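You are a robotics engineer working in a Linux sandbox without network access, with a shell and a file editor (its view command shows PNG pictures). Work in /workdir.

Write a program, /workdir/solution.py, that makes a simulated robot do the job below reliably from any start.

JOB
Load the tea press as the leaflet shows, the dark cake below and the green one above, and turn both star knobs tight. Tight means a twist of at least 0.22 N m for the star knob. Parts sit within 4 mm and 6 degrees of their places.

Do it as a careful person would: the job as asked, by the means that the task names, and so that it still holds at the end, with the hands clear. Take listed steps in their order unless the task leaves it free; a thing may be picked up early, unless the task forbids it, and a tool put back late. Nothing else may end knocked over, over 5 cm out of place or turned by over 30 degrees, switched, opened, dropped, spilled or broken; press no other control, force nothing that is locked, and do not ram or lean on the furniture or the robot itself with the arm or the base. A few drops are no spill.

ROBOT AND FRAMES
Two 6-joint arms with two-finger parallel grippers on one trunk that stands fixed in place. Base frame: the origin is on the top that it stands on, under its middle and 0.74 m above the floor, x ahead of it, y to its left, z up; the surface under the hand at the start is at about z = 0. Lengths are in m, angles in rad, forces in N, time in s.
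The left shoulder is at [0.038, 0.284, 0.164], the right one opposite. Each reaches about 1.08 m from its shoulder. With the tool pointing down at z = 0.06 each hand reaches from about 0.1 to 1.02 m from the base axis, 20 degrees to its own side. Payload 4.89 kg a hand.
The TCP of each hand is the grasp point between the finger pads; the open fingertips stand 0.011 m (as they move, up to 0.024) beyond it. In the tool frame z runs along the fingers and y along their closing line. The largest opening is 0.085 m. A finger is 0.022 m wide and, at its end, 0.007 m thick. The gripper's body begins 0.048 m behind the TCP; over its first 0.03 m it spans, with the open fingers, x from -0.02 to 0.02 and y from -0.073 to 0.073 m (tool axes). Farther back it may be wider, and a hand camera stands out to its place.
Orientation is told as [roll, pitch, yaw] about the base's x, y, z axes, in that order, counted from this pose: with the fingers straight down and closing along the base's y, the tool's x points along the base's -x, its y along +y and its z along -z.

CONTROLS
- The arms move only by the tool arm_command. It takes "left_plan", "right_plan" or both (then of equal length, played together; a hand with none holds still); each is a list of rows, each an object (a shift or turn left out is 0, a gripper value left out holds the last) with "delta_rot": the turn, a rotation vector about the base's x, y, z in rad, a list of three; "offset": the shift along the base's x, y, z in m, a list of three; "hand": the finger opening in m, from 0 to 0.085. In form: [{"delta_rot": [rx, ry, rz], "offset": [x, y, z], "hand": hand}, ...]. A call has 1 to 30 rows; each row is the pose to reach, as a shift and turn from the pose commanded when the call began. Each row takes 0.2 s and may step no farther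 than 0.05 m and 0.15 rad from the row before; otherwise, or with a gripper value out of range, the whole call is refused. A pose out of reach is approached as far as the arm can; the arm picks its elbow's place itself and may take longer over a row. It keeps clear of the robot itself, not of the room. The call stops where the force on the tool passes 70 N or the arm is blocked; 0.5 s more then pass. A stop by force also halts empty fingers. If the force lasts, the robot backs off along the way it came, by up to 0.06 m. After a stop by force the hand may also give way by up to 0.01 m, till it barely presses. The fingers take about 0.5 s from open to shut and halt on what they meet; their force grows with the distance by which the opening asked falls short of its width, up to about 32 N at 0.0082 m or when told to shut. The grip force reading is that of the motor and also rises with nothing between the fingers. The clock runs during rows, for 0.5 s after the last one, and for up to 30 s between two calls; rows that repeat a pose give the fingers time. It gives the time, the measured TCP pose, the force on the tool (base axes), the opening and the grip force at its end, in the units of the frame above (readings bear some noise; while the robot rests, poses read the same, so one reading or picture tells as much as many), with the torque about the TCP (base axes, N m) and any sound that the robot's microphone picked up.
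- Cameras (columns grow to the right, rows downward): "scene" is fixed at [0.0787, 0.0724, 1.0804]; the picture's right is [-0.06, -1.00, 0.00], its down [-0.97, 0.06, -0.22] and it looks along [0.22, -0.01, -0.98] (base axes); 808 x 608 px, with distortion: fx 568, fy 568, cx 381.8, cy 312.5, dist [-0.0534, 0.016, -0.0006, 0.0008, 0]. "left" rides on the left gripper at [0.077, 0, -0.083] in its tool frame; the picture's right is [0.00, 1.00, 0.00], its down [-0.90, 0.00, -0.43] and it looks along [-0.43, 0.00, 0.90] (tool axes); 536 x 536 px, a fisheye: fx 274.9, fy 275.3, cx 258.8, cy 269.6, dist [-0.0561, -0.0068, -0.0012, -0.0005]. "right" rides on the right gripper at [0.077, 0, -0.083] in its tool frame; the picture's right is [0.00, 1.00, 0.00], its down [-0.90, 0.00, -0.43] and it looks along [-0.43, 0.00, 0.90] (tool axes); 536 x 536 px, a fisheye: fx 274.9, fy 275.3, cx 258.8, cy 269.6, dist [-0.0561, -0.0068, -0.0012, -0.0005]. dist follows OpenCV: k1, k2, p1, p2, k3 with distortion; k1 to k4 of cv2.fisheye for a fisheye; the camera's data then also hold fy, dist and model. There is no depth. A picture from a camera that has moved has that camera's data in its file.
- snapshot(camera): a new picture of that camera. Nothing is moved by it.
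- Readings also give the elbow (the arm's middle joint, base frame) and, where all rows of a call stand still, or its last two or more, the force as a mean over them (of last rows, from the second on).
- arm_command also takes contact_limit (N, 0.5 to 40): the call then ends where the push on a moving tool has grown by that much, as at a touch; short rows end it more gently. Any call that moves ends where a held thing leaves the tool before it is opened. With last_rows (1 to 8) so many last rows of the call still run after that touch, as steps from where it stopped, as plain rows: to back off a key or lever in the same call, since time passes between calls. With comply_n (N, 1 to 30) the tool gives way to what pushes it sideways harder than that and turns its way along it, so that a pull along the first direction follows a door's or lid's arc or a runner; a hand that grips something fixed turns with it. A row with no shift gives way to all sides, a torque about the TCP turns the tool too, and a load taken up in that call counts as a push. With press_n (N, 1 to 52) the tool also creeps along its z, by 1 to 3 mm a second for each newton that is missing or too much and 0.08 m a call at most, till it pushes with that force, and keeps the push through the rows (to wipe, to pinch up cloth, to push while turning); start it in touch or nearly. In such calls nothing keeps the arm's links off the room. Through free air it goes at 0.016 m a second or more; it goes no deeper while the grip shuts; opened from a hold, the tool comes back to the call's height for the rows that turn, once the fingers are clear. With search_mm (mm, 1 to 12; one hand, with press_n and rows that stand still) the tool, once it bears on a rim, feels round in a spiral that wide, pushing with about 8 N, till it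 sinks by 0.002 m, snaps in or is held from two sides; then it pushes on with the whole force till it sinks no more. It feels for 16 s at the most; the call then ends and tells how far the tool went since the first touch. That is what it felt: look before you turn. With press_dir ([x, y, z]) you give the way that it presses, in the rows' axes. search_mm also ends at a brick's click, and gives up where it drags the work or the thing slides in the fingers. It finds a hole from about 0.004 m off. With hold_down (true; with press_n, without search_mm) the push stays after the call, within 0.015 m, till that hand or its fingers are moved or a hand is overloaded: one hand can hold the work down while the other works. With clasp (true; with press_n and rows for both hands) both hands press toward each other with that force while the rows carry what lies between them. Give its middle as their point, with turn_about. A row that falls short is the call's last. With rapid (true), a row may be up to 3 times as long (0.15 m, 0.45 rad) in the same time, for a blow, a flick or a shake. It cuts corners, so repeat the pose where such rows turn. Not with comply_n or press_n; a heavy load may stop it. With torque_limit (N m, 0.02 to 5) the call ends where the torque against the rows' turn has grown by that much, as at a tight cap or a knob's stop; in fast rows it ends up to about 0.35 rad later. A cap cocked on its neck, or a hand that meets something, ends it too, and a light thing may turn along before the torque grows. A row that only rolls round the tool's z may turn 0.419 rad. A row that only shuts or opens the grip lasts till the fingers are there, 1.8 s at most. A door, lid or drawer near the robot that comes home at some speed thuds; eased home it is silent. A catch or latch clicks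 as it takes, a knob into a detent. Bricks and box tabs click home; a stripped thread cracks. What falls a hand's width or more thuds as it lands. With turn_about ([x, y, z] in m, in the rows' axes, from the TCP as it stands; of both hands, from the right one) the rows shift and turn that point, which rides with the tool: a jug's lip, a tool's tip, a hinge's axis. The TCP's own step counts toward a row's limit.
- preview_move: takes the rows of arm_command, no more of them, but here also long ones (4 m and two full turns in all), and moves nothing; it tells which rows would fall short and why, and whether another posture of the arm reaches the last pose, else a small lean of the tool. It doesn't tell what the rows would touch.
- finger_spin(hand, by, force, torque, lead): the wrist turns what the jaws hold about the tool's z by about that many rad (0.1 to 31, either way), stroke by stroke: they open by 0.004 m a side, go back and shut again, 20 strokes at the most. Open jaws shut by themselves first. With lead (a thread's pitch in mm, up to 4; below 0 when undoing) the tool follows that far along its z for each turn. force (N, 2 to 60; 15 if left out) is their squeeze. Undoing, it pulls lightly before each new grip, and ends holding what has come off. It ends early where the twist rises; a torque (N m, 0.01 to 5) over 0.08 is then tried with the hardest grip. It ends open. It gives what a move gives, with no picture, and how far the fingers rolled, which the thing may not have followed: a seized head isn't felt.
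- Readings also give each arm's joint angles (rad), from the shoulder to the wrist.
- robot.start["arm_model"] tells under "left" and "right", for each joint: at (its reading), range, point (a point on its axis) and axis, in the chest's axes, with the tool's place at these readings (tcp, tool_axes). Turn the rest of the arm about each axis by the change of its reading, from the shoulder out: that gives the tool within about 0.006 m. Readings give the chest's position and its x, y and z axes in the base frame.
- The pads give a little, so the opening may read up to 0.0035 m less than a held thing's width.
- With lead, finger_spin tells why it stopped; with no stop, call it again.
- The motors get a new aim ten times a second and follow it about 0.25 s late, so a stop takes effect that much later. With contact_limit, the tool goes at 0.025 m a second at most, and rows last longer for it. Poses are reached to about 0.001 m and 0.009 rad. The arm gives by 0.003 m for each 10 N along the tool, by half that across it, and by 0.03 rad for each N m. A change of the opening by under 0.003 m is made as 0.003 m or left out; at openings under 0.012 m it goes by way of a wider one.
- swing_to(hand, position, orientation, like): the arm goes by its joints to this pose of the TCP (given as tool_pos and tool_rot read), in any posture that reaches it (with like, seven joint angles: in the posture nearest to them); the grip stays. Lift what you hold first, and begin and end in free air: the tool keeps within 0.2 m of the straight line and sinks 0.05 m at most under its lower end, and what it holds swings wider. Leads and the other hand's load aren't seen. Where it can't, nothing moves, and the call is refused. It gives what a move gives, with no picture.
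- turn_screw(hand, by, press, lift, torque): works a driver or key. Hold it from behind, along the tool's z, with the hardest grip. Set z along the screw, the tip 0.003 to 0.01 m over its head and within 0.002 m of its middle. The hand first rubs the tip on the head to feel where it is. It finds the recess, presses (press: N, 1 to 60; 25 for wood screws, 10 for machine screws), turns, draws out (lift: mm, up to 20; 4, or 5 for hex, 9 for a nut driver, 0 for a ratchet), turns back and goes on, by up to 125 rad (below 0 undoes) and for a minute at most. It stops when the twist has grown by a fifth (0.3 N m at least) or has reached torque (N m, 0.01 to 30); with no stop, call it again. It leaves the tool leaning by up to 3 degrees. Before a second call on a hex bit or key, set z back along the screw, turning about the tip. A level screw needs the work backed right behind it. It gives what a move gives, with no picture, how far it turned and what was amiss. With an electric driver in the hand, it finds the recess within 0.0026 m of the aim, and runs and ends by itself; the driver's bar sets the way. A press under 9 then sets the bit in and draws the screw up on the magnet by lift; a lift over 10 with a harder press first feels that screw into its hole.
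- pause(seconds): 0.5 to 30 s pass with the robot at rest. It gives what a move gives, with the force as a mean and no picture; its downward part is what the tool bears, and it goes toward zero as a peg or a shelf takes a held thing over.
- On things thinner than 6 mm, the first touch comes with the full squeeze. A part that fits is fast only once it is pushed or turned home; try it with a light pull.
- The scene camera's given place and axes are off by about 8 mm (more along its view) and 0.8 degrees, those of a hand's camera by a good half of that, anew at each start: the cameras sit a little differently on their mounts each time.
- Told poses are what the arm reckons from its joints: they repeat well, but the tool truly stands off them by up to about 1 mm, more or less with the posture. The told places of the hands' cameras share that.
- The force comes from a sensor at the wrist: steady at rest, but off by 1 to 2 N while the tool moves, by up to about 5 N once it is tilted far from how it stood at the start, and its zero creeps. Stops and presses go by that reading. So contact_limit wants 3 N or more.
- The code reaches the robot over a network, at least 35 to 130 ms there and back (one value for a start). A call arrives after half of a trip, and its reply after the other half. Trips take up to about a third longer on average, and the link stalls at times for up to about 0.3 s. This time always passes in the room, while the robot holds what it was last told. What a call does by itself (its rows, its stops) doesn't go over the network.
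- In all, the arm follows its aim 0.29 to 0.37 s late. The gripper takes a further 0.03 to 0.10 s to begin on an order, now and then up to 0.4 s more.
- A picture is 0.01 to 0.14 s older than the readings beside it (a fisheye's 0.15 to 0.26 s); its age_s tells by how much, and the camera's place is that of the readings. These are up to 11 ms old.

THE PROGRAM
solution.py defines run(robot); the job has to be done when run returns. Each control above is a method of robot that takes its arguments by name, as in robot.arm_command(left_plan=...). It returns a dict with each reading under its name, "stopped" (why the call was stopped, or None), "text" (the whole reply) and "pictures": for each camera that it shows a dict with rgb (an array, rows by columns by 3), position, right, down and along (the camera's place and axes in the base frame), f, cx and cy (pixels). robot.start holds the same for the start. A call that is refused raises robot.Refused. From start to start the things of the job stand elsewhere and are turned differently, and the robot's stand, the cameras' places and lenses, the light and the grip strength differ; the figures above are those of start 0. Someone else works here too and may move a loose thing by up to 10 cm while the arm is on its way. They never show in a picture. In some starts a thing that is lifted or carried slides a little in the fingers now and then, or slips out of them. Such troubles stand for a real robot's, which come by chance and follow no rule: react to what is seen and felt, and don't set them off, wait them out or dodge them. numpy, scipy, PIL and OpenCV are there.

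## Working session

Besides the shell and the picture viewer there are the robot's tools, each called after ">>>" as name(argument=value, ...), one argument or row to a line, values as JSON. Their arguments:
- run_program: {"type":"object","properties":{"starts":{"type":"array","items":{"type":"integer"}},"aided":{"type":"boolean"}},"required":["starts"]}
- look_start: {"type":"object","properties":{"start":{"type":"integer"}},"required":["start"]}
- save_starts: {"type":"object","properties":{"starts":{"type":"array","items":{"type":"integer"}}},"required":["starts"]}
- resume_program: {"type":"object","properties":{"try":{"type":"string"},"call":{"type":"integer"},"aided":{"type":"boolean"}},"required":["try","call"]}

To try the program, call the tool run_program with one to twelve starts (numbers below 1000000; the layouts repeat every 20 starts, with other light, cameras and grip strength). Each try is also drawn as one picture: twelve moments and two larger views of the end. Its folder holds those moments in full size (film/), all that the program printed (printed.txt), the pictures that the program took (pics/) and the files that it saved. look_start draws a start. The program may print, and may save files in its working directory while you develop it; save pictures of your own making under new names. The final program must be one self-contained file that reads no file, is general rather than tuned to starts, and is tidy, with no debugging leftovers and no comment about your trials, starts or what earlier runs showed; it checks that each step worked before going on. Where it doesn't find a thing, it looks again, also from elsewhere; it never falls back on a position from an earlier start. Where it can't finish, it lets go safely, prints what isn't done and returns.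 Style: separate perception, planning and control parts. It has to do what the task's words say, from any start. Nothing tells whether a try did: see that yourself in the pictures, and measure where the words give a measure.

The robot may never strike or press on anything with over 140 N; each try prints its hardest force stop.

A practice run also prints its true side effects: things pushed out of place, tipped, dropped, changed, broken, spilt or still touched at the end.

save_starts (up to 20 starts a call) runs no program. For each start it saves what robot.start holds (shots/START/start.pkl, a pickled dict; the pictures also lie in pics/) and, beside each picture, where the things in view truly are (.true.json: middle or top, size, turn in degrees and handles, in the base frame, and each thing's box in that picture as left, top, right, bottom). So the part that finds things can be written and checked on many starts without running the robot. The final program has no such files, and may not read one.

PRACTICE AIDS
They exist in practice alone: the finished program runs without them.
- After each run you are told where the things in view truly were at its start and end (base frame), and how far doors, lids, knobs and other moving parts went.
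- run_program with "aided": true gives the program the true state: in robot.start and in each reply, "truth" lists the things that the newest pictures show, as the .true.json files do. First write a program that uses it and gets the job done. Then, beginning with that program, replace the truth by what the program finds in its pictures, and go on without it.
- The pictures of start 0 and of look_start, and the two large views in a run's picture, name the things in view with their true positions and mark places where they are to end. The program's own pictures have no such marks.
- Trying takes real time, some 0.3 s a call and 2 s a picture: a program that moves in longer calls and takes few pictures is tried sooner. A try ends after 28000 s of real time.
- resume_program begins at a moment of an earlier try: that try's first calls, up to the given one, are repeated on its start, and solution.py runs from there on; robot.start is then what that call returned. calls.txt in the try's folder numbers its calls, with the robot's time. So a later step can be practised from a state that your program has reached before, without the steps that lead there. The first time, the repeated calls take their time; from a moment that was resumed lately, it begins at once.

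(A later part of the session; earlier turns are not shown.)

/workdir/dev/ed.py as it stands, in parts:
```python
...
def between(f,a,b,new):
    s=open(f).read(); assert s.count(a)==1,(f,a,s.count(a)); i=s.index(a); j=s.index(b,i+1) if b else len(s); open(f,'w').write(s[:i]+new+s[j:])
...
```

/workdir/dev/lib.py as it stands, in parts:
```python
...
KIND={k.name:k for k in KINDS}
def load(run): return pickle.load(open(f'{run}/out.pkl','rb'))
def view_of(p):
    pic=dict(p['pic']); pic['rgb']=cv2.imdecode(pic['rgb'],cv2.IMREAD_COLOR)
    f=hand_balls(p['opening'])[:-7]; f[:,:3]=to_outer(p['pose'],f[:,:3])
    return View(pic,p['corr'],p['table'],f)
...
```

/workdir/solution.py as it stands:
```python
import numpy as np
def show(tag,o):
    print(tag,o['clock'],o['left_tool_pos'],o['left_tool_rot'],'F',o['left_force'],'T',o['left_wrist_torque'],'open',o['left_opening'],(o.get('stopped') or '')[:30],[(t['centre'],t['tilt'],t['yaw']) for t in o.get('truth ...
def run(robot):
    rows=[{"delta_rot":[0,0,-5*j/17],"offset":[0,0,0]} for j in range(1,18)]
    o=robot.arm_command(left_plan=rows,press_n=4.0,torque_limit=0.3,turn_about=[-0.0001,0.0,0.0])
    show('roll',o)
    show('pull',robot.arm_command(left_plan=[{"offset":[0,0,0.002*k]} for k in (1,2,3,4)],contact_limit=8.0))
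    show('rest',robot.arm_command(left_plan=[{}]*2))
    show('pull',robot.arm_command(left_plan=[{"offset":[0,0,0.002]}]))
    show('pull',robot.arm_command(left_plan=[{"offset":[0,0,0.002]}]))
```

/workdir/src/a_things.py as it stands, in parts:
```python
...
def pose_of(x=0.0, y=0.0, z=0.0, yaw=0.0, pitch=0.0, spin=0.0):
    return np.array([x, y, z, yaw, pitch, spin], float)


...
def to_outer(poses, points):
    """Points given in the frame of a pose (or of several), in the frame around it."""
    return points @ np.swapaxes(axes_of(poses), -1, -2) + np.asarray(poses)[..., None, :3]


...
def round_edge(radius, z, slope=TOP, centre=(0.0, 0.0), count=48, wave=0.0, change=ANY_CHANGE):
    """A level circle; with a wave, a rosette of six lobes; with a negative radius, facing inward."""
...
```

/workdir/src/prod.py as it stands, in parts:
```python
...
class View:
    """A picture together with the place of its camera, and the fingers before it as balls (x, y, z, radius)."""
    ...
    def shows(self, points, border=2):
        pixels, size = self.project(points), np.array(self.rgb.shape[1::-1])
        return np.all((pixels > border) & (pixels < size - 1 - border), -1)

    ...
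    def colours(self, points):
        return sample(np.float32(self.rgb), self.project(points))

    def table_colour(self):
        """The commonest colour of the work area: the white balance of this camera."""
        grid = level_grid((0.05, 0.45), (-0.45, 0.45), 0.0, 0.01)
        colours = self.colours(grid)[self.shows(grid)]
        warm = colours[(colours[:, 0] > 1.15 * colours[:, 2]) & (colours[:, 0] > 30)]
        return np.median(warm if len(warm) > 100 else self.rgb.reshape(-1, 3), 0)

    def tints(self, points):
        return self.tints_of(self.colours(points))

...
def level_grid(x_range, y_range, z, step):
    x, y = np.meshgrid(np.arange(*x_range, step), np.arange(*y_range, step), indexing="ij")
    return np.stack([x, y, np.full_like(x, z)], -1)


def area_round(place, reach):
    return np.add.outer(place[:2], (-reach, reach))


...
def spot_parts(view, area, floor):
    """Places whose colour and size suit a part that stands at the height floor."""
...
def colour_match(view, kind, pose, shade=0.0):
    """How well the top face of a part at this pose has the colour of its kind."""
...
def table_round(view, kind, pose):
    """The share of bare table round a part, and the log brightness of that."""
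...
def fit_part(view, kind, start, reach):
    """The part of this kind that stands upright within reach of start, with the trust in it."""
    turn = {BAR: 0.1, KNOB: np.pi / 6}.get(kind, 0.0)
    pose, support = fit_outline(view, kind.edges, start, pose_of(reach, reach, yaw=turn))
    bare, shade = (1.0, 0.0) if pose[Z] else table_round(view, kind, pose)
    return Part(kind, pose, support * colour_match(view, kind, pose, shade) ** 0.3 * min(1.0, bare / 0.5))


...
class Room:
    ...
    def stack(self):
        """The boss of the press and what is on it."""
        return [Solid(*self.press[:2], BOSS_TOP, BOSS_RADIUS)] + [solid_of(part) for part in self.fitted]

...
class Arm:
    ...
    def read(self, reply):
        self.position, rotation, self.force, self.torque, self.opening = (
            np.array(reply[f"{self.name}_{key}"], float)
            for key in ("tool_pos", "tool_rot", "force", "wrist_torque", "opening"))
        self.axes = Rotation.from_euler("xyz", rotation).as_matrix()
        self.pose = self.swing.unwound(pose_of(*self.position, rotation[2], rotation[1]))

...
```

```bash
cd /workdir && cp dev/final_v1.py solution.py && ls shots | wc -l && cat dev/bench.py dev/sv.py dev/ev.py dev/ed.py && du -sh runs && df -h . | tail -1 && nproc && free -g | head -2
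```

```text
20
exec(open('/workdir/dev/lib.py').read())
import collections,multiprocessing as mp
cv2.setNumThreads(1)
def one(run):
    out=[]
    P=load(run)['pics']
    tabs={p['side']:(p['table'],p['corr'],p['press']) for p in P if p['table'] is not None}
    Q=[p for p in P if p['truth'] and p['held'] is None and p['side'] in tabs and ('sweep' in p['who'] or 'search' in p['who'] or p['who'][0]=='take')]
    t=next(t for p in P for t in p['truth'] or [] if t['name']=='leaflet'); a=np.radians(t['yaw']+90); leaf=pose_of(*(np.array(t['centre'][:2])-0.094*heading(a)),0,a)
    Q=[p for p in Q if p['n']<300][int(sys.argv[1])::3]
    for p in Q:
        p['table'],p['corr'],press=tabs[p['side']]
        v=view_of(p); hv=hand_view(p); room=Room([Swing((0.06,0.42)),Swing((0.06,-0.42))]); room.press=press
        room.leaflet=leaf
        room.fitted=fitted(press,max([BOSS_TOP]+[t['centre'][2]+0.012 for t in p['truth'] if gap(t['centre'],press)<0.01])+0.003)
        balls=hand_balls(p['opening'])[:-7]; balls[:,:3]=(balls[:,:3]-hv.position)@hv.axes@v.axes.T+v.position
        F=[f for f in find_parts(v) if f.trust>0.3 and not room.hides(v.position,f,balls)]
        room.note(F,lambda x:False)
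        used=set()
        for t in p['truth']:
            if t['name'] not in KIND: continue
            k=KIND[t['name']]; part=Part(k,pose_of(*t['centre'][:2],0,np.radians(t['yaw']))); s=part.pose[:3]-v.position
            m=[f for f in room.parts if f.kind is k and gap(f.pose,part.pose)<0.012]; used|={id(f) for f in m}
            if t['tilt']>1 or t['centre'][2]>0.016: continue
            good=np.hypot(*s[:2])<-0.9*s[2] and v.shows(to_outer(part.pose,k.edges[:,:3])).all() and not room.hides(v.position,part,balls+(0,0,0,0.01))
            if good: out.append(('true',k.name,m[0].trust if m else 0,gap(m[0].pose,part.pose) if m else np.nan,run,p['n']))
        out+=[('false',f.kind.name,f.trust,f.pose[:2].round(2),run,p['n']) for f in room.parts if id(f) not in used]
    return out
t0=time.time()
R=sum(mp.Pool(2).map(one,sorted(glob.glob(sys.argv[2] if len(sys.argv)>2 else 'runs/02[01]_*'))),[])
pickle.dump(R,open('dev/bench.pkl','wb'))
for k in KIND:
    T=[r for r in R if r[:2]==('true',k)]; F=[r for r in R if r[:2]==('false',k)]; tr=np.array([r[2] for r in T])
    print(k.ljust(15),len(T),'miss',(tr<0.5).sum(),'trust p10/50 %.2f %.2f'%tuple(np.percentile(tr,[10,50])),'err p90 %.1f'%(1e3*np.nanpercentile([r[3] for r in T],90)),'false>.3',len(F),'>.5',sum(r[2]>0.5 for r in F))
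print([(r[1][:6],round(float(r[2]),2),r[3].tolist(),r[4][5:],r[5]) for r in R if r[0]=='false' and r[2]>0.5][:12],round(time.time()-t0))
exec(open('/workdir/dev/lib.py').read())
import multiprocessing as mp, resource
cv2.setNumThreads(1)
def one(run):
    P=load(run)['pics']
    tabs={p['side']:(p['table'],p['corr'],p['press']) for p in P if p['table'] is not None and p['press'] is not None}
    if len(tabs)<2:
        for s in ('left','right'):
            if s not in tabs:
                m=re.findall(r'calibrated \d+ \[.*?\] \[(.*?)\]',open(run+'/log.txt').read())[s=='right']
                tabs[s]=(None,np.array(m.split(),float),None)
    Q=[p for p in P if 'sweep' in p['who'] and p['n']<80]
    job=Job.__new__(Job); job.room=room=Room([Swing((0.06,0.42)),Swing((0.06,-0.42))]); room.press=[t[2] for t in tabs.values() if t[2] is not None][0]
    room.leaflet=np.array(re.search(r'leaflet \[(.*?)\]',open(run+'/log.txt').read())[1].split(),float)
    T={}
    for p in Q:
        p['corr']=tabs[p['side']][1]; job.note(view_of(p))
        for t in p['truth'] or []:
            if t['name'] in KIND: T[(t['name'],round(t['centre'][0],2),round(t['centre'][1],2))]=t
    out=[]
    for f in room.parts:
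        d=min([gap(t['centre'],f.pose) for t in T.values() if t['name']==f.kind.name]+[9])
        if d>0.012: out.append(('ghost',f.kind.name,round(f.trust,2),round(d,3)))
    return run[5:],len(Q),len(room.parts),len(T),out,resource.getrusage(0).ru_maxrss//1024
for r in mp.Pool(2).map(one,[r for r in sorted(glob.glob(sys.argv[1])) if glob.glob(r+'/out.pkl')]): print(*r)
import sys,re,glob
# brief list of notable events of runs
for run in sorted(sys.argv[1:],key=lambda r:(r.split('_')[0],int(r.split('start')[1]))):
    print('##',run[5:]); tag='';n=0;last=None
    for l in open(run+'/log.txt'):
        l=l.rstrip()
        if '] == ' in l: tag=l.split('== ')[1].split()[0 if 'tea' in l else -1]; continue
        show=any(w in l for w in('TROUBLE','SOUND','ODD','Traceback','Error','close False','SWEEP','REFUSED','NOTE')) or ('STOP' in l and 'left the tool' not in l)
        m=re.search(r'slide \[(.*?)\] \[(.*?)\].*believed \[(.*?)\] tilt (\d+)',l)
        if m:
            s=[float(x) for x in m[1].split()];t=[float(x) for x in m[3].split()]
            show=max(map(abs,s))>0.002 or max(map(abs,t))>2 or int(m[4])>1 or abs(float(m[2].split()[0]))>0.06
        key=re.sub(r'[-\d.\s]+','',l)[:30]
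        if show and key!=last and n<int(__import__('os').environ.get('N',14)): print('  ',tag,re.sub(r' +',' ',l)[:150]); n+=1; last=key
def sub(f,a,b):
    s=open(f).read(); assert s.count(a)==1,(f,a,s.count(a)); open(f,'w').write(s.replace(a,b))
def between(f,a,b,new):
    s=open(f).read(); assert s.count(a)==1,(f,a,s.count(a)); i=s.index(a); j=s.index(b,i+1) if b else len(s); open(f,'w').write(s[:i]+new+s[j:])
A,B,C,D,J=(f'/workdir/src/{n}.py' for n in ('a_things','b_perception','c_planning','d_control','e_job'))
7.2G	runs
/dev/vda        252G  8.7G   73G  11% /
2
               total        used        free      shared  buff/cache   available
Mem:               3           0           3           0           0           3
```

```bash
cd /workdir && cat > dev/t28.py <<'EOF'
exec(open('/workdir/dev/lib.py').read())
np.set_printoptions(precision=2)
seen={}
for run in sorted(glob.glob('/workdir/runs/0[1-3]*'),reverse=True):
    s=int(run.split('start')[1])
    fs=sorted(glob.glob(f'{run}/pics/*_*t.png'),key=lambda f:int(f.split('/')[-1].split('_')[0]))
    if s in seen or len(fs)<30: continue
    seen[s]=fs
print(len(seen))
rows=[]
def V(f):
    p=json.load(open(f[:-3]+'json')); p['rgb']=cv2.imread(f)[...,::-1]; return View(p)
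store={}
for s,fs in seen.items():
    for side in ('left','right'):
        F=[f for f in fs if side in f.split('/')[-1]][:4]
        if len(F)<4: continue
        vs=[V(f) for f in F]
        grid=level_grid((0.05,0.45),(-0.45,0.45),0.0,0.01)
        store[s,side]=[(v.colours(grid)[v.shows(grid)],v.table) for v in vs]
pickle.dump(store,open('/tmp/tables.pkl','wb'))
EOF
python3 dev/t28.py; cat > dev/t29.py <<'EOF'
import pickle,numpy as np
np.set_printoptions(precision=3,suppress=True,linewidth=200)
S=pickle.load(open('/tmp/tables.pkl','rb'))
def tint(c):
    r,g,b=np.moveaxis(np.log(c+3),-1,0); return np.stack([(r+g+b)/3,r-b,r+b-2*g],-1)
def new(c):
    t=tint(c); w=t[:,1]
    lit=t[:,0]>np.median(t[:,0])-0.7
    return np.median(c[lit&(w>np.median(w[lit])-0.15)],0)
R=[]
for k,vs in S.items():
    old=np.median([t for c,t in vs[1:]],0); n=np.median([new(c) for c,t in vs[1:]],0); al=np.median([np.median(c,0) for c,t in vs[1:]],0)
    R.append((k,tint(old),tint(n)-tint(old),tint(al)-tint(old),tint(new(vs[0][0]))-tint(n),tint(vs[0][1])-tint(n)))
A=np.array([r[1:] for r in R])
for j,name in enumerate(('old','new-old','all-old','start new','start old')): print(name,*np.percentile(A[:,j],[0,5,50,95,100],0))
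for r in sorted(R,key=lambda r:r[1][1]+r[2][1])[:10]: print(*r)
EOF
python3 dev/t29.py
```

```text
82
old [ 4.172  0.21  -0.154] [ 4.417  0.259 -0.054] [ 4.607  0.346 -0.024] [4.755 0.409 0.007] [4.911 0.481 0.043]
new-old [-0.051 -0.162 -0.01 ] [ 0.001 -0.003 -0.003] [0.003 0.    0.   ] [0.007 0.004 0.003] [0.01  0.008 0.039]
all-old [-0.123 -0.208 -0.036] [-0.046 -0.042 -0.026] [-0.015 -0.024 -0.009] [-0.004 -0.011  0.008] [0.011 0.001 0.025]
start new [-3.331 -0.411 -0.173] [-0.208 -0.051 -0.011] [-0.031 -0.023  0.005] [0.101 0.004 0.02 ] [0.194 0.104 0.043]
start old [-0.219 -0.061 -0.023] [-0.181 -0.046 -0.014] [-0.033 -0.023  0.005] [0.099 0.007 0.02 ] [0.186 0.117 0.027]
(1000, 'right') [ 4.624  0.216 -0.154] [-0.051 -0.162  0.039] [-0.123 -0.208  0.025] [-0.062 -0.017 -0.003] [-0.029  0.117  0.025]
(61, 'right') [ 4.676  0.21  -0.053] [ 0.003 -0.009  0.003] [-0.036 -0.014  0.013] [-0.017  0.002 -0.002] [-0.017  0.014 -0.003]
(12, 'right') [ 4.707  0.218 -0.035] [-0.003 -0.006  0.003] [-0.048 -0.051 -0.036] [ 0.041 -0.018  0.002] [ 0.035  0.001 -0.005]
(2021, 'left') [ 4.666  0.241 -0.03 ] [-0.003 -0.008  0.002] [-0.038 -0.051 -0.021] [-0.085 -0.019 -0.005] [-0.09  -0.002 -0.01 ]
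(118, 'right') [ 4.523  0.241 -0.037] [ 0.    -0.002 -0.002] [-0.012 -0.02  -0.004] [-0.03  -0.047  0.008] [-0.033 -0.022  0.006]
(87, 'left') [ 4.717  0.258 -0.031] [ 0.001 -0.012  0.003] [-0.026 -0.027  0.002] [-0.144 -0.003 -0.009] [-0.152  0.014 -0.004]
(62, 'right') [ 4.743  0.249 -0.03 ] [ 0.001 -0.001  0.001] [-0.04  -0.038 -0.015] [-0.133  0.015  0.002] [-0.136  0.016  0.002]
(49, 'right') [ 4.633  0.253 -0.004] [ 0.002 -0.002  0.001] [-0.044 -0.012  0.002] [-0.02  -0.009  0.007] [-0.019 -0.005  0.005]
(106, 'right') [ 4.786  0.253 -0.054] [ 0.001 -0.002 -0.   ] [-0.015 -0.039 -0.016] [-0.012 -0.028  0.011] [-0.013 -0.018  0.008]
(11210, 'left') [ 4.662  0.266 -0.01 ] [ 0.002 -0.002  0.   ] [-0.02  -0.016 -0.017] [-0.155 -0.001 -0.004] [-0.156  0.003 -0.003]
```

>>> save_starts(
  starts=[500000,500001,500002,500003,500004,500005,500006,500007,500008,500009,500010,500011,500012,500013,500014,500015,500016,500017,500018,500019],
)

```text
shots/500000: start.pkl, pics/000_scene.true.json, pics/000_right.true.json, pics/000_left.true.json
shots/500001: start.pkl, pics/000_scene.true.json, pics/000_right.true.json, pics/000_left.true.json
shots/500002: start.pkl, pics/000_scene.true.json, pics/000_right.true.json, pics/000_left.true.json
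shots/500003: start.pkl, pics/000_scene.true.json, pics/000_right.true.json, pics/000_left.true.json
shots/500004: start.pkl, pics/000_scene.true.json, pics/000_right.true.json, pics/000_left.true.json
shots/500005: start.pkl, pics/000_scene.true.json, pics/000_right.true.json, pics/000_left.true.json
shots/500006: start.pkl, pics/000_scene.true.json, pics/000_right.true.json, pics/000_left.true.json
shots/500007: start.pkl, pics/000_scene.true.json, pics/000_right.true.json, pics/000_left.true.json
shots/500008: start.pkl, pics/000_scene.true.json, pics/000_right.true.json, pics/000_left.true.json
shots/500009: start.pkl, pics/000_scene.true.json, pics/000_right.true.json, pics/000_left.true.json
shots/500010: start.pkl, pics/000_scene.true.json, pics/000_right.true.json, pics/000_left.true.json
shots/500011: start.pkl, pics/000_scene.true.json, pics/000_right.true.json, pics/000_left.true.json
shots/500012: start.pkl, pics/000_scene.true.json, pics/000_right.true.json, pics/000_left.true.json
shots/500013: start.pkl, pics/000_scene.true.json, pics/000_right.true.json, pics/000_left.true.json
shots/500014: start.pkl, pics/000_scene.true.json, pics/000_right.true.json, pics/000_left.true.json
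shots/500015: start.pkl, pics/000_scene.true.json, pics/000_right.true.json, pics/000_left.true.json
shots/500016: start.pkl, pics/000_scene.true.json, pics/000_right.true.json, pics/000_left.true.json
shots/500017: start.pkl, pics/000_scene.true.json, pics/000_right.true.json, pics/000_left.true.json
shots/500018: start.pkl, pics/000_scene.true.json, pics/000_right.true.json, pics/000_left.true.json
shots/500019: start.pkl, pics/000_scene.true.json, pics/000_right.true.json, pics/000_left.true.json
```

>>> save_starts(
  starts=[600020,600121,600222,600323,600424,600525,600626,600727,600828,600929,601030,601131,601232,601333,601434,601535,601636,601737,601838,601939],
)

```text
shots/600020: start.pkl, pics/000_scene.true.json, pics/000_right.true.json, pics/000_left.true.json
shots/600121: start.pkl, pics/000_scene.true.json, pics/000_right.true.json, pics/000_left.true.json
shots/600222: start.pkl, pics/000_scene.true.json, pics/000_right.true.json, pics/000_left.true.json
shots/600323: start.pkl, pics/000_scene.true.json, pics/000_right.true.json, pics/000_left.true.json
shots/600424: start.pkl, pics/000_scene.true.json, pics/000_right.true.json, pics/000_left.true.json
shots/600525: start.pkl, pics/000_scene.true.json, pics/000_right.true.json, pics/000_left.true.json
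shots/600626: start.pkl, pics/000_scene.true.json, pics/000_right.true.json, pics/000_left.true.json
shots/600727: start.pkl, pics/000_scene.true.json, pics/000_right.true.json, pics/000_left.true.json
shots/600828: start.pkl, pics/000_scene.true.json, pics/000_right.true.json, pics/000_left.true.json
shots/600929: start.pkl, pics/000_scene.true.json, pics/000_right.true.json, pics/000_left.true.json
shots/601030: start.pkl, pics/000_scene.true.json, pics/000_right.true.json, pics/000_left.true.json
shots/601131: start.pkl, pics/000_scene.true.json, pics/000_right.true.json, pics/000_left.true.json
shots/601232: start.pkl, pics/000_scene.true.json, pics/000_right.true.json, pics/000_left.true.json
shots/601333: start.pkl, pics/000_scene.true.json, pics/000_right.true.json, pics/000_left.true.json
shots/601434: start.pkl, pics/000_scene.true.json, pics/000_right.true.json, pics/000_left.true.json
shots/601535: start.pkl, pics/000_scene.true.json, pics/000_right.true.json, pics/000_left.true.json
shots/601636: start.pkl, pics/000_scene.true.json, pics/000_right.true.json, pics/000_left.true.json
shots/601737: start.pkl, pics/000_scene.true.json, pics/000_right.true.json, pics/000_left.true.json
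shots/601838: start.pkl, pics/000_scene.true.json, pics/000_right.true.json, pics/000_left.true.json
shots/601939: start.pkl, pics/000_scene.true.json, pics/000_right.true.json, pics/000_left.true.json
```

>>> save_starts(
  starts=[1400,1401,1402,1403,1404,1405,1406,1407,1408,1409,1410,1411,1412,1413,1414,1415,1416,1417,1418,1419],
)

```text
shots/1400: start.pkl, pics/000_scene.true.json, pics/000_right.true.json, pics/000_left.true.json
shots/1401: start.pkl, pics/000_scene.true.json, pics/000_right.true.json, pics/000_left.true.json
shots/1402: start.pkl, pics/000_scene.true.json, pics/000_right.true.json, pics/000_left.true.json
shots/1403: start.pkl, pics/000_scene.true.json, pics/000_right.true.json, pics/000_left.true.json
shots/1404: start.pkl, pics/000_scene.true.json, pics/000_right.true.json, pics/000_left.true.json
shots/1405: start.pkl, pics/000_scene.true.json, pics/000_right.true.json, pics/000_left.true.json
shots/1406: start.pkl, pics/000_scene.true.json, pics/000_right.true.json, pics/000_left.true.json
shots/1407: start.pkl, pics/000_scene.true.json, pics/000_right.true.json, pics/000_left.true.json
shots/1408: start.pkl, pics/000_scene.true.json, pics/000_right.true.json, pics/000_left.true.json
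shots/1409: start.pkl, pics/000_scene.true.json, pics/000_right.true.json, pics/000_left.true.json
shots/1410: start.pkl, pics/000_scene.true.json, pics/000_right.true.json, pics/000_left.true.json
shots/1411: start.pkl, pics/000_scene.true.json, pics/000_right.true.json, pics/000_left.true.json
shots/1412: start.pkl, pics/000_scene.true.json, pics/000_right.true.json, pics/000_left.true.json
shots/1413: start.pkl, pics/000_scene.true.json, pics/000_right.true.json, pics/000_left.true.json
shots/1414: start.pkl, pics/000_scene.true.json, pics/000_right.true.json, pics/000_left.true.json
shots/1415: start.pkl, pics/000_scene.true.json, pics/000_right.true.json, pics/000_left.true.json
shots/1416: start.pkl, pics/000_scene.true.json, pics/000_right.true.json, pics/000_left.true.json
shots/1417: start.pkl, pics/000_scene.true.json, pics/000_right.true.json, pics/000_left.true.json
shots/1418: start.pkl, pics/000_scene.true.json, pics/000_right.true.json, pics/000_left.true.json
shots/1419: start.pkl, pics/000_scene.true.json, pics/000_right.true.json, pics/000_left.true.json
```

```bash
ls /workdir/shots | wc -l
```

```text
80
```

```bash
cd /workdir && cat > dev/t30.py <<'EOF'
exec(open('/workdir/dev/lib.py').read())
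np.set_printoptions(precision=3)
def tint(c):
    r,g,b=np.moveaxis(np.log(c+3),-1,0); return np.stack([(r+g+b)/3,r-b,r+b-2*g],-1)
R=[]
for d in sorted(glob.glob('shots/*')):
    st=pickle.load(open(d+'/start.pkl','rb'))
    for side in ('left','right','scene'):
        v=View(st['pictures'][side]); grid=level_grid((0.05,0.45),(-0.45,0.45),0.0,0.01)
        c=v.colours(grid)[v.shows(grid)]; t=tint(c); lit=t[:,0]>np.percentile(t[:,0],80)-0.8
        n=np.median(c[lit&(t[:,1]>np.median(t[lit,1])-0.15)],0)
        g=np.float32(v.rgb[...,1]); res=g-cv2.medianBlur(v.rgb[...,1].copy(),3); m=(g>60)&(g<140)
        noise=np.percentile(np.abs(g-cv2.blur(g,(3,3)))[m],50)
        e1=np.abs(cv2.Laplacian(cv2.GaussianBlur(g,(0,0),0.8),-1)); e2=np.abs(cv2.Laplacian(cv2.GaussianBlur(g,(0,0),2.0),-1))
        R.append((d[6:],side,*tint(n),noise,np.percentile(e1,99.5)/np.percentile(e2,99.5),*(tint(n)-tint(v.table))))
for hand in (True,False):
    Q=[r for r in R if (r[1]!='scene')==hand]; A=np.array([r[2:] for r in Q]); print(len(Q)); print(np.percentile(A,[0,2,10,50,90,98,100],0))
    for j in range(5):
        o=np.argsort(A[:,j]); print(j,[(Q[i][0],Q[i][1][0],round(float(A[i,j]),2)) for i in (*o[:3],*o[-3:])])
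EOF
python3 dev/t30.py
```

```text
160
[[ 4.298  0.073 -0.061  0.444  2.651 -0.012 -0.103 -0.006]
 [ 4.382  0.197 -0.056  0.464  2.763 -0.005 -0.024 -0.005]
 [ 4.46   0.253 -0.045  0.667  3.034  0.001 -0.004 -0.002]
 [ 4.593  0.318 -0.023  1.     3.704  0.003  0.     0.   ]
 [ 4.719  0.373  0.003  1.444  4.457  0.006  0.003  0.003]
 [ 4.805  0.415  0.039  1.556  4.692  0.008  0.005  0.005]
 [ 4.958  0.484  0.088  1.778  4.873  0.016  0.006  0.018]]
0 [('601636', 'l', 4.3), ('500018', 'r', 4.31), ('16', 'l', 4.34), ('500010', 'r', 4.85), ('500019', 'l', 4.93), ('11', 'r', 4.96)]
1 [('601939', 'r', 0.07), ('601434', 'r', 0.17), ('1415', 'r', 0.18), ('500011', 'l', 0.45), ('600929', 'l', 0.46), ('601232', 'l', 0.48)]
2 [('1418', 'l', -0.06), ('500016', 'r', -0.06), ('13', 'l', -0.06), ('15', 'r', 0.04), ('1400', 'l', 0.06), ('601939', 'r', 0.09)]
3 [('500013', 'l', 0.44), ('500015', 'l', 0.44), ('500005', 'l', 0.44), ('601535', 'r', 1.56), ('600525', 'r', 1.78), ('500010', 'r', 1.78)]
4 [('500013', 'l', 2.65), ('17', 'r', 2.69), ('500017', 'r', 2.74), ('600828', 'r', 4.74), ('500002', 'r', 4.77), ('1402', 'r', 4.87)]
80
[[ 4.273  0.165 -0.071  0.556  3.655 -0.003 -0.026 -0.008]
 [ 4.393  0.222 -0.06   0.556  3.697 -0.001 -0.006 -0.003]
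 [ 4.468  0.256 -0.044  0.667  3.89   0.    -0.001 -0.001]
 [ 4.56   0.337 -0.021  0.889  4.379  0.002  0.     0.   ]
 [ 4.656  0.402 -0.002  1.333  4.947  0.008  0.001  0.002]
 [ 4.695  0.43   0.018  1.427  5.068  0.015  0.004  0.004]
 [ 4.715  0.493  0.021  1.556  5.106  0.02   0.004  0.007]]
0 [('601737', 's', 4.27), ('500003', 's', 4.38), ('3', 's', 4.4), ('1408', 's', 4.69), ('1407', 's', 4.71), ('500009', 's', 4.72)]
1 [('601535', 's', 0.16), ('1416', 's', 0.2), ('601636', 's', 0.24), ('1', 's', 0.43), ('7', 's', 0.43), ('500017', 's', 0.49)]
2 [('1405', 's', -0.07), ('600222', 's', -0.06), ('1402', 's', -0.06), ('7', 's', 0.02), ('600929', 's', 0.02), ('500010', 's', 0.02)]
3 [('14', 's', 0.56), ('19', 's', 0.56), ('500018', 's', 0.56), ('7', 's', 1.33), ('1408', 's', 1.56), ('15', 's', 1.56)]
4 [('1418', 's', 3.66), ('0', 's', 3.66), ('601030', 's', 3.72), ('1400', 's', 5.07), ('500002', 's', 5.07), ('18', 's', 5.11)]
```

```bash
cd /workdir && python3 - <<'EOF'
exec(open('dev/ed.py').read())
between(B,'    def table_colour(self):','    def tints(self, points):','''    def table_colour(self):
        """The commonest colour of the work area, whatever its cast: the white balance of this camera."""
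        grid = level_grid((0.05, 0.45), (-0.45, 0.45), 0.0, 0.01)
        colours = self.colours(grid)[self.shows(grid)]
        if len(colours) < 200:
            colours = np.float32(self.rgb).reshape(-1, 3)
        lit = colours[colours.sum(1) >= 0.45 * np.percentile(colours.sum(1), 80)]
        warmth = np.log((lit[:, 0] + 3) / (lit[:, 2] + 3))
        return np.median(lit[warmth > np.median(warmth) - 0.15], 0)

''')
EOF
python3 dev/t26.py | cut -c1-200
cat > dev/aug.py <<'EOF'
exec(open('/workdir/dev/lib.py').read())
import multiprocessing as mp
cv2.setNumThreads(1)
AUG={'none':{}, 'dark+blur':dict(gain=0.7,blur=0.7),'bright':dict(gain=1.35),'noise':dict(noise=3.0),'cool':dict(gain=(0.85,1.05,1.15)),'warm':dict(gain=(1.15,0.95,0.85))}
def augmented(p,gain=1.0,blur=0,noise=0):
    v=view_of(p); im=np.float32(v.rgb)*np.float32(gain)
    if blur: im=cv2.GaussianBlur(im,(0,0),blur)
    if noise: im+=np.random.default_rng(0).normal(0,noise,im.shape)
    pic=dict(v.lens); pic['rgb']=im.clip(0,255).round().astype(np.uint8)
    return View(pic,p['corr'],p['table']*np.array(gain),v.fingers)
def one(run):
    out=[]
    try: P=load(run)['pics']
    except Exception: return out
    for p in P:
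        if p['who'][0]!='confirm' or not p['truth'] or p['tag'] not in KIND: continue
        k=KIND[p['tag']]
        T=[t for t in p['truth'] if t['name']==k.name and gap(t['centre'],p['pose'])<0.01 and t['tilt']<1 and t['centre'][2]<0.016]
        if not T: continue
        pose=pose_of(*T[0]['centre'][:2],0,np.radians(T[0]['yaw']))
        for name in sys.argv[2].split(','):
            v=augmented(p,**AUG[name])
            S=[q for kk,q in spot_parts(v,area_round(pose,0.12),0.0) if kk is k and gap(q,pose)<0.018]
            f=max([fit_part(v,k,q,0.012) for q in S],key=lambda f:f.trust,default=None)
            pts=round_edge(k.width/2+0.02,0.0)[:,:3]; pts[:,X]+=np.sign(pts[:,X])*(k.length-k.width)/2
            tint=np.median(v.tints(to_outer(pose,pts)[None])[0],0)
            bare,shade=table_round(v,k,pose)
            out.append((k.name,name,f.trust if f else 0.0,gap(f.pose,pose) if f else np.nan,bare,colour_match(v,k,pose,shade),*tint,run,p['n']))
    return out
if __name__=='__main__':
    t0=time.time()
    R=sum(mp.Pool(2).map(one,sorted(glob.glob(sys.argv[1])),1),[])
    pickle.dump(R,open('/tmp/aug.pkl','wb'))
    np.set_printoptions(precision=2)
    for name in sys.argv[2].split(','):
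        print(name)
        for k in KIND:
            A=np.array([r[2:9] for r in R if r[:2]==(k,name)])
            print('  ',k.ljust(15),len(A),'<.3',(A[:,0]<.3).sum(),'<.5',(A[:,0]<.5).sum(),'trust',np.percentile(A[:,0],[0,5,50]),'err',1e3*np.nanpercentile(A[:,1],[95,100]),'bare',np.percentile(A[:,2],[0,5]),'col',np.percentile(A[:,3],[0,5]))
    A=np.array([r[6:9] for r in R if r[1]=='none'])
    if len(A): print(np.percentile(A,[0,1,5,50,95,99,100],0).T)
    print(time.time()-t0)
EOF
python3 dev/aug.py 'runs/0[23][0-4]_*' none
```

```text
left [0.316 0.051 0.    1.569 0.    0.   ] [-0.003  0.001  0.001 -0.001  0.005  0.   ] 0.20604535359762233 [112.969  94.824  77.505] [array([112.969,  94.824,  77.505], dtype=float32), array([111.807,
right [0.316 0.05  0.    1.571 0.    0.   ] [ 0.004  0.004 -0.011  0.002  0.001 -0.   ] 0.20862336633442358 [94.732 97.742 89.688] [array([94.732, 97.742, 89.688], dtype=float32), array([96.37 , 98.85
007_left [0.288 0.333] trust 0.88 support 0.96 tint [-0.064 -0.114  0.1  ] round [ 0.056 -0.116  0.026] (np.float64(0.9791666666666666), np.float32(0.044058304)) [array([0.292, 0.329])]
014_left [0.289 0.333] trust 0.77 support 0.83 tint [-0.06  -0.07   0.101] round [-0.011 -0.055  0.007] (np.float64(1.0), np.float32(-0.01314111)) [array([0.287, 0.33 ]), array([0.285, 0.304])]
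161_left [0.288 0.335] trust 0.80 support 0.92 tint [-0.136 -0.123  0.099] round [-0.111 -0.121  0.026] (np.float64(0.9791666666666666), np.float32(-0.1179563)) [array([0.288, 0.331]), array([0.274, 0
219_left [0.287 0.332] trust 0.89 support 0.96 tint [-0.08  -0.101  0.099] round [ 0.033 -0.103  0.02 ] (np.float64(1.0), np.float32(0.022022907)) [array([0.291, 0.331])]
115_right [0.287 0.332] trust 0.82 support 0.90 tint [-0.652 -0.094  0.069] round [-0.444 -0.066 -0.009] (np.float64(1.0), np.float32(-0.4711733)) [array([0.287, 0.33 ])]
118_right [0.287 0.331] trust 0.86 support 0.90 tint [-0.447 -0.065  0.078] round [-0.264 -0.067 -0.002] (np.float64(1.0), np.float32(-0.2771101)) [array([0.287, 0.332])]
122_right [0.287 0.331] trust 0.62 support 0.67 tint [-0.602 -0.091  0.078] round [-0.46  -0.057 -0.003] (np.float64(1.0), np.float32(-0.4785785)) [array([0.286, 0.33 ])]
125_right [0.287 0.331] trust 0.83 support 0.92 tint [-0.416 -0.112  0.078] round [-0.288 -0.069  0.002] (np.float64(1.0), np.float32(-0.30630952)) [array([0.289, 0.331])]
171_right [0.287 0.332] trust 0.73 support 0.79 tint [-0.599 -0.103  0.075] round [-0.404 -0.069 -0.01 ] (np.float64(1.0), np.float32(-0.42062044)) [array([0.286, 0.33 ])]
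174_right [0.287 0.331] trust 0.89 support 0.98 tint [-0.398 -0.117  0.079] round [-0.269 -0.069  0.003] (np.float64(1.0), np.float32(-0.28811502)) [array([0.287, 0.331])]
229_right [0.287 0.331] trust 0.73 support 0.79 tint [-0.685 -0.093  0.073] round [-0.49  -0.07  -0.003] (np.float64(1.0), np.float32(-0.50762224)) [array([0.286, 0.33 ])]
287_right [0.287 0.332] trust 0.70 support 0.77 tint [-0.586 -0.098  0.07 ] round [-0.364 -0.073 -0.005] (np.float64(1.0), np.float32(-0.3946818)) [array([0.286, 0.33 ])]
none
   mould ring      93 <.3 0 <.5 0 trust [0.8  0.86 0.92] err [1.96 2.45] bare [0.62 0.67] col [0.51 0.63]
   dark tea cake   50 <.3 0 <.5 0 trust [0.61 0.72 0.88] err [2.11 2.35] bare [0.54 0.75] col [0.72 0.76]
   green tea cake  53 <.3 0 <.5 0 trust [0.62 0.68 0.84] err [3.09 4.02] bare [0.54 0.8 ] col [0.84 0.92]
   plunger         97 <.3 0 <.5 0 trust [0.8  0.86 0.94] err [2.09 2.42] bare [0.77 0.83] col [0.59 0.71]
   pressure cap    60 <.3 0 <.5 0 trust [0.85 0.89 0.95] err [1.63 2.55] bare [0.56 0.81] col [0.57 0.81]
   yoke bar        44 <.3 0 <.5 0 trust [0.83 0.85 0.92] err [2.09 2.23] bare [0.56 0.66] col [0.79 0.82]
   star knob       103 <.3 0 <.5 0 trust [0.64 0.82 0.93] err [1.83 2.41] bare [0.54 0.85] col [0.52 0.72]
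[[-0.7  -0.58 -0.47 -0.22 -0.02  0.05  0.09]
 [-0.12 -0.11 -0.08 -0.02  0.03  0.04  0.06]
 [-0.06 -0.04 -0.03 -0.    0.02  0.03  0.03]]
34.57314920425415
```

```bash
cd /workdir && python3 dev/aug.py 'runs/0[23][0-4]_*' dark+blur,bright,noise,cool,warm
```

```text
dark+blur
   mould ring      93 <.3 0 <.5 0 trust [0.83 0.88 0.93] err [1.98 2.45] bare [0.65 0.71] col [0.57 0.68]
   dark tea cake   50 <.3 0 <.5 0 trust [0.61 0.71 0.86] err [2.18 2.34] bare [0.54 0.8 ] col [0.7  0.78]
   green tea cake  53 <.3 0 <.5 0 trust [0.52 0.56 0.75] err [2.79 4.18] bare [0.56 0.83] col [0.88 0.92]
   plunger         97 <.3 0 <.5 0 trust [0.79 0.83 0.93] err [2.15 2.48] bare [0.79 0.85] col [0.6  0.71]
   pressure cap    60 <.3 0 <.5 0 trust [0.79 0.86 0.94] err [1.64 2.54] bare [0.6  0.85] col [0.56 0.85]
   yoke bar        44 <.3 0 <.5 0 trust [0.71 0.74 0.83] err [1.99 2.12] bare [0.6  0.68] col [0.79 0.81]
   star knob       103 <.3 0 <.5 1 trust [0.48 0.74 0.9 ] err [1.94 2.35] bare [0.58 0.88] col [0.6  0.75]
bright
   mould ring      93 <.3 0 <.5 0 trust [0.79 0.86 0.92] err [1.97 2.42] bare [0.65 0.68] col [0.5  0.62]
   dark tea cake   50 <.3 0 <.5 0 trust [0.61 0.74 0.88] err [2.12 2.33] bare [0.54 0.75] col [0.7  0.76]
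   green tea cake  53 <.3 0 <.5 0 trust [0.65 0.74 0.88] err [2.63 3.96] bare [0.54 0.79] col [0.8 0.9]
   plunger         97 <.3 0 <.5 0 trust [0.74 0.86 0.93] err [2.11 2.45] bare [0.77 0.83] col [0.41 0.62]
   pressure cap    60 <.3 0 <.5 0 trust [0.7  0.89 0.95] err [1.65 2.6 ] bare [0.54 0.81] col [0.28 0.73]
   yoke bar        44 <.3 0 <.5 0 trust [0.9  0.91 0.95] err [2.07 2.26] bare [0.6  0.65] col [0.8  0.82]
   star knob       103 <.3 0 <.5 0 trust [0.74 0.84 0.95] err [1.95 2.4 ] bare [0.5  0.83] col [0.49 0.69]
noise
   mould ring      93 <.3 0 <.5 1 trust [0.43 0.64 0.91] err [1.96 2.42] bare [0.25 0.35] col [0.5  0.62]
   dark tea cake   50 <.3 0 <.5 3 trust [0.36 0.5  0.8 ] err [2.24 2.32] bare [0.33 0.38] col [0.61 0.73]
   green tea cake  53 <.3 0 <.5 1 trust [0.47 0.61 0.84] err [4.01 4.88] bare [0.19 0.48] col [0.88 0.9 ]
   plunger         97 <.3 0 <.5 0 trust [0.6  0.84 0.93] err [2.09 2.46] bare [0.38 0.48] col [0.63 0.69]
   pressure cap    60 <.3 0 <.5 0 trust [0.58 0.74 0.95] err [1.64 2.5 ] bare [0.38 0.44] col [0.62 0.79]
   yoke bar        44 <.3 0 <.5 0 trust [0.52 0.76 0.89] err [2.07 2.2 ] bare [0.31 0.38] col [0.79 0.8 ]
   star knob       103 <.3 0 <.5 2 trust [0.37 0.69 0.93] err [1.89 2.41] bare [0.31 0.46] col [0.61 0.71]
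cool
   mould ring      93 <.3 0 <.5 0 trust [0.8  0.85 0.91] err [1.95 2.41] bare [0.62 0.69] col [0.51 0.63]
   dark tea cake   50 <.3 0 <.5 0 trust [0.61 0.69 0.88] err [2.13 2.33] bare [0.48 0.75] col [0.71 0.75]
   green tea cake  53 <.3 0 <.5 0 trust [0.65 0.68 0.86] err [3.48 4.07] bare [0.54 0.77] col [0.85 0.92]
   plunger         97 <.3 0 <.5 0 trust [0.77 0.86 0.93] err [2.1  2.44] bare [0.77 0.83] col [0.59 0.7 ]
   pressure cap    60 <.3 0 <.5 0 trust [0.85 0.89 0.95] err [1.66 2.56] bare [0.5  0.83] col [0.57 0.79]
   yoke bar        44 <.3 0 <.5 0 trust [0.79 0.84 0.91] err [2.06 2.32] bare [0.58 0.67] col [0.8  0.82]
   star knob       103 <.3 0 <.5 0 trust [0.66 0.8  0.93] err [1.82 2.38] bare [0.6  0.81] col [0.56 0.73]
warm
   mould ring      93 <.3 0 <.5 0 trust [0.8  0.87 0.92] err [1.98 2.45] bare [0.62 0.67] col [0.52 0.64]
   dark tea cake   50 <.3 0 <.5 0 trust [0.61 0.73 0.88] err [2.15 2.33] bare [0.52 0.72] col [0.68 0.75]
   green tea cake  53 <.3 0 <.5 0 trust [0.59 0.71 0.85] err [2.83 4.06] bare [0.52 0.78] col [0.83 0.92]
   plunger         97 <.3 0 <.5 0 trust [0.8  0.87 0.95] err [2.08 2.43] bare [0.75 0.83] col [0.61 0.73]
   pressure cap    60 <.3 0 <.5 0 trust [0.84 0.88 0.95] err [1.63 2.59] bare [0.62 0.81] col [0.55 0.83]
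   yoke bar        44 <.3 0 <.5 0 trust [0.86 0.88 0.92] err [1.91 2.16] bare [0.54 0.63] col [0.79 0.82]
   star knob       103 <.3 0 <.5 0 trust [0.64 0.81 0.93] err [1.92 2.41] bare [0.48 0.81] col [0.42 0.65]
153.53993105888367
```

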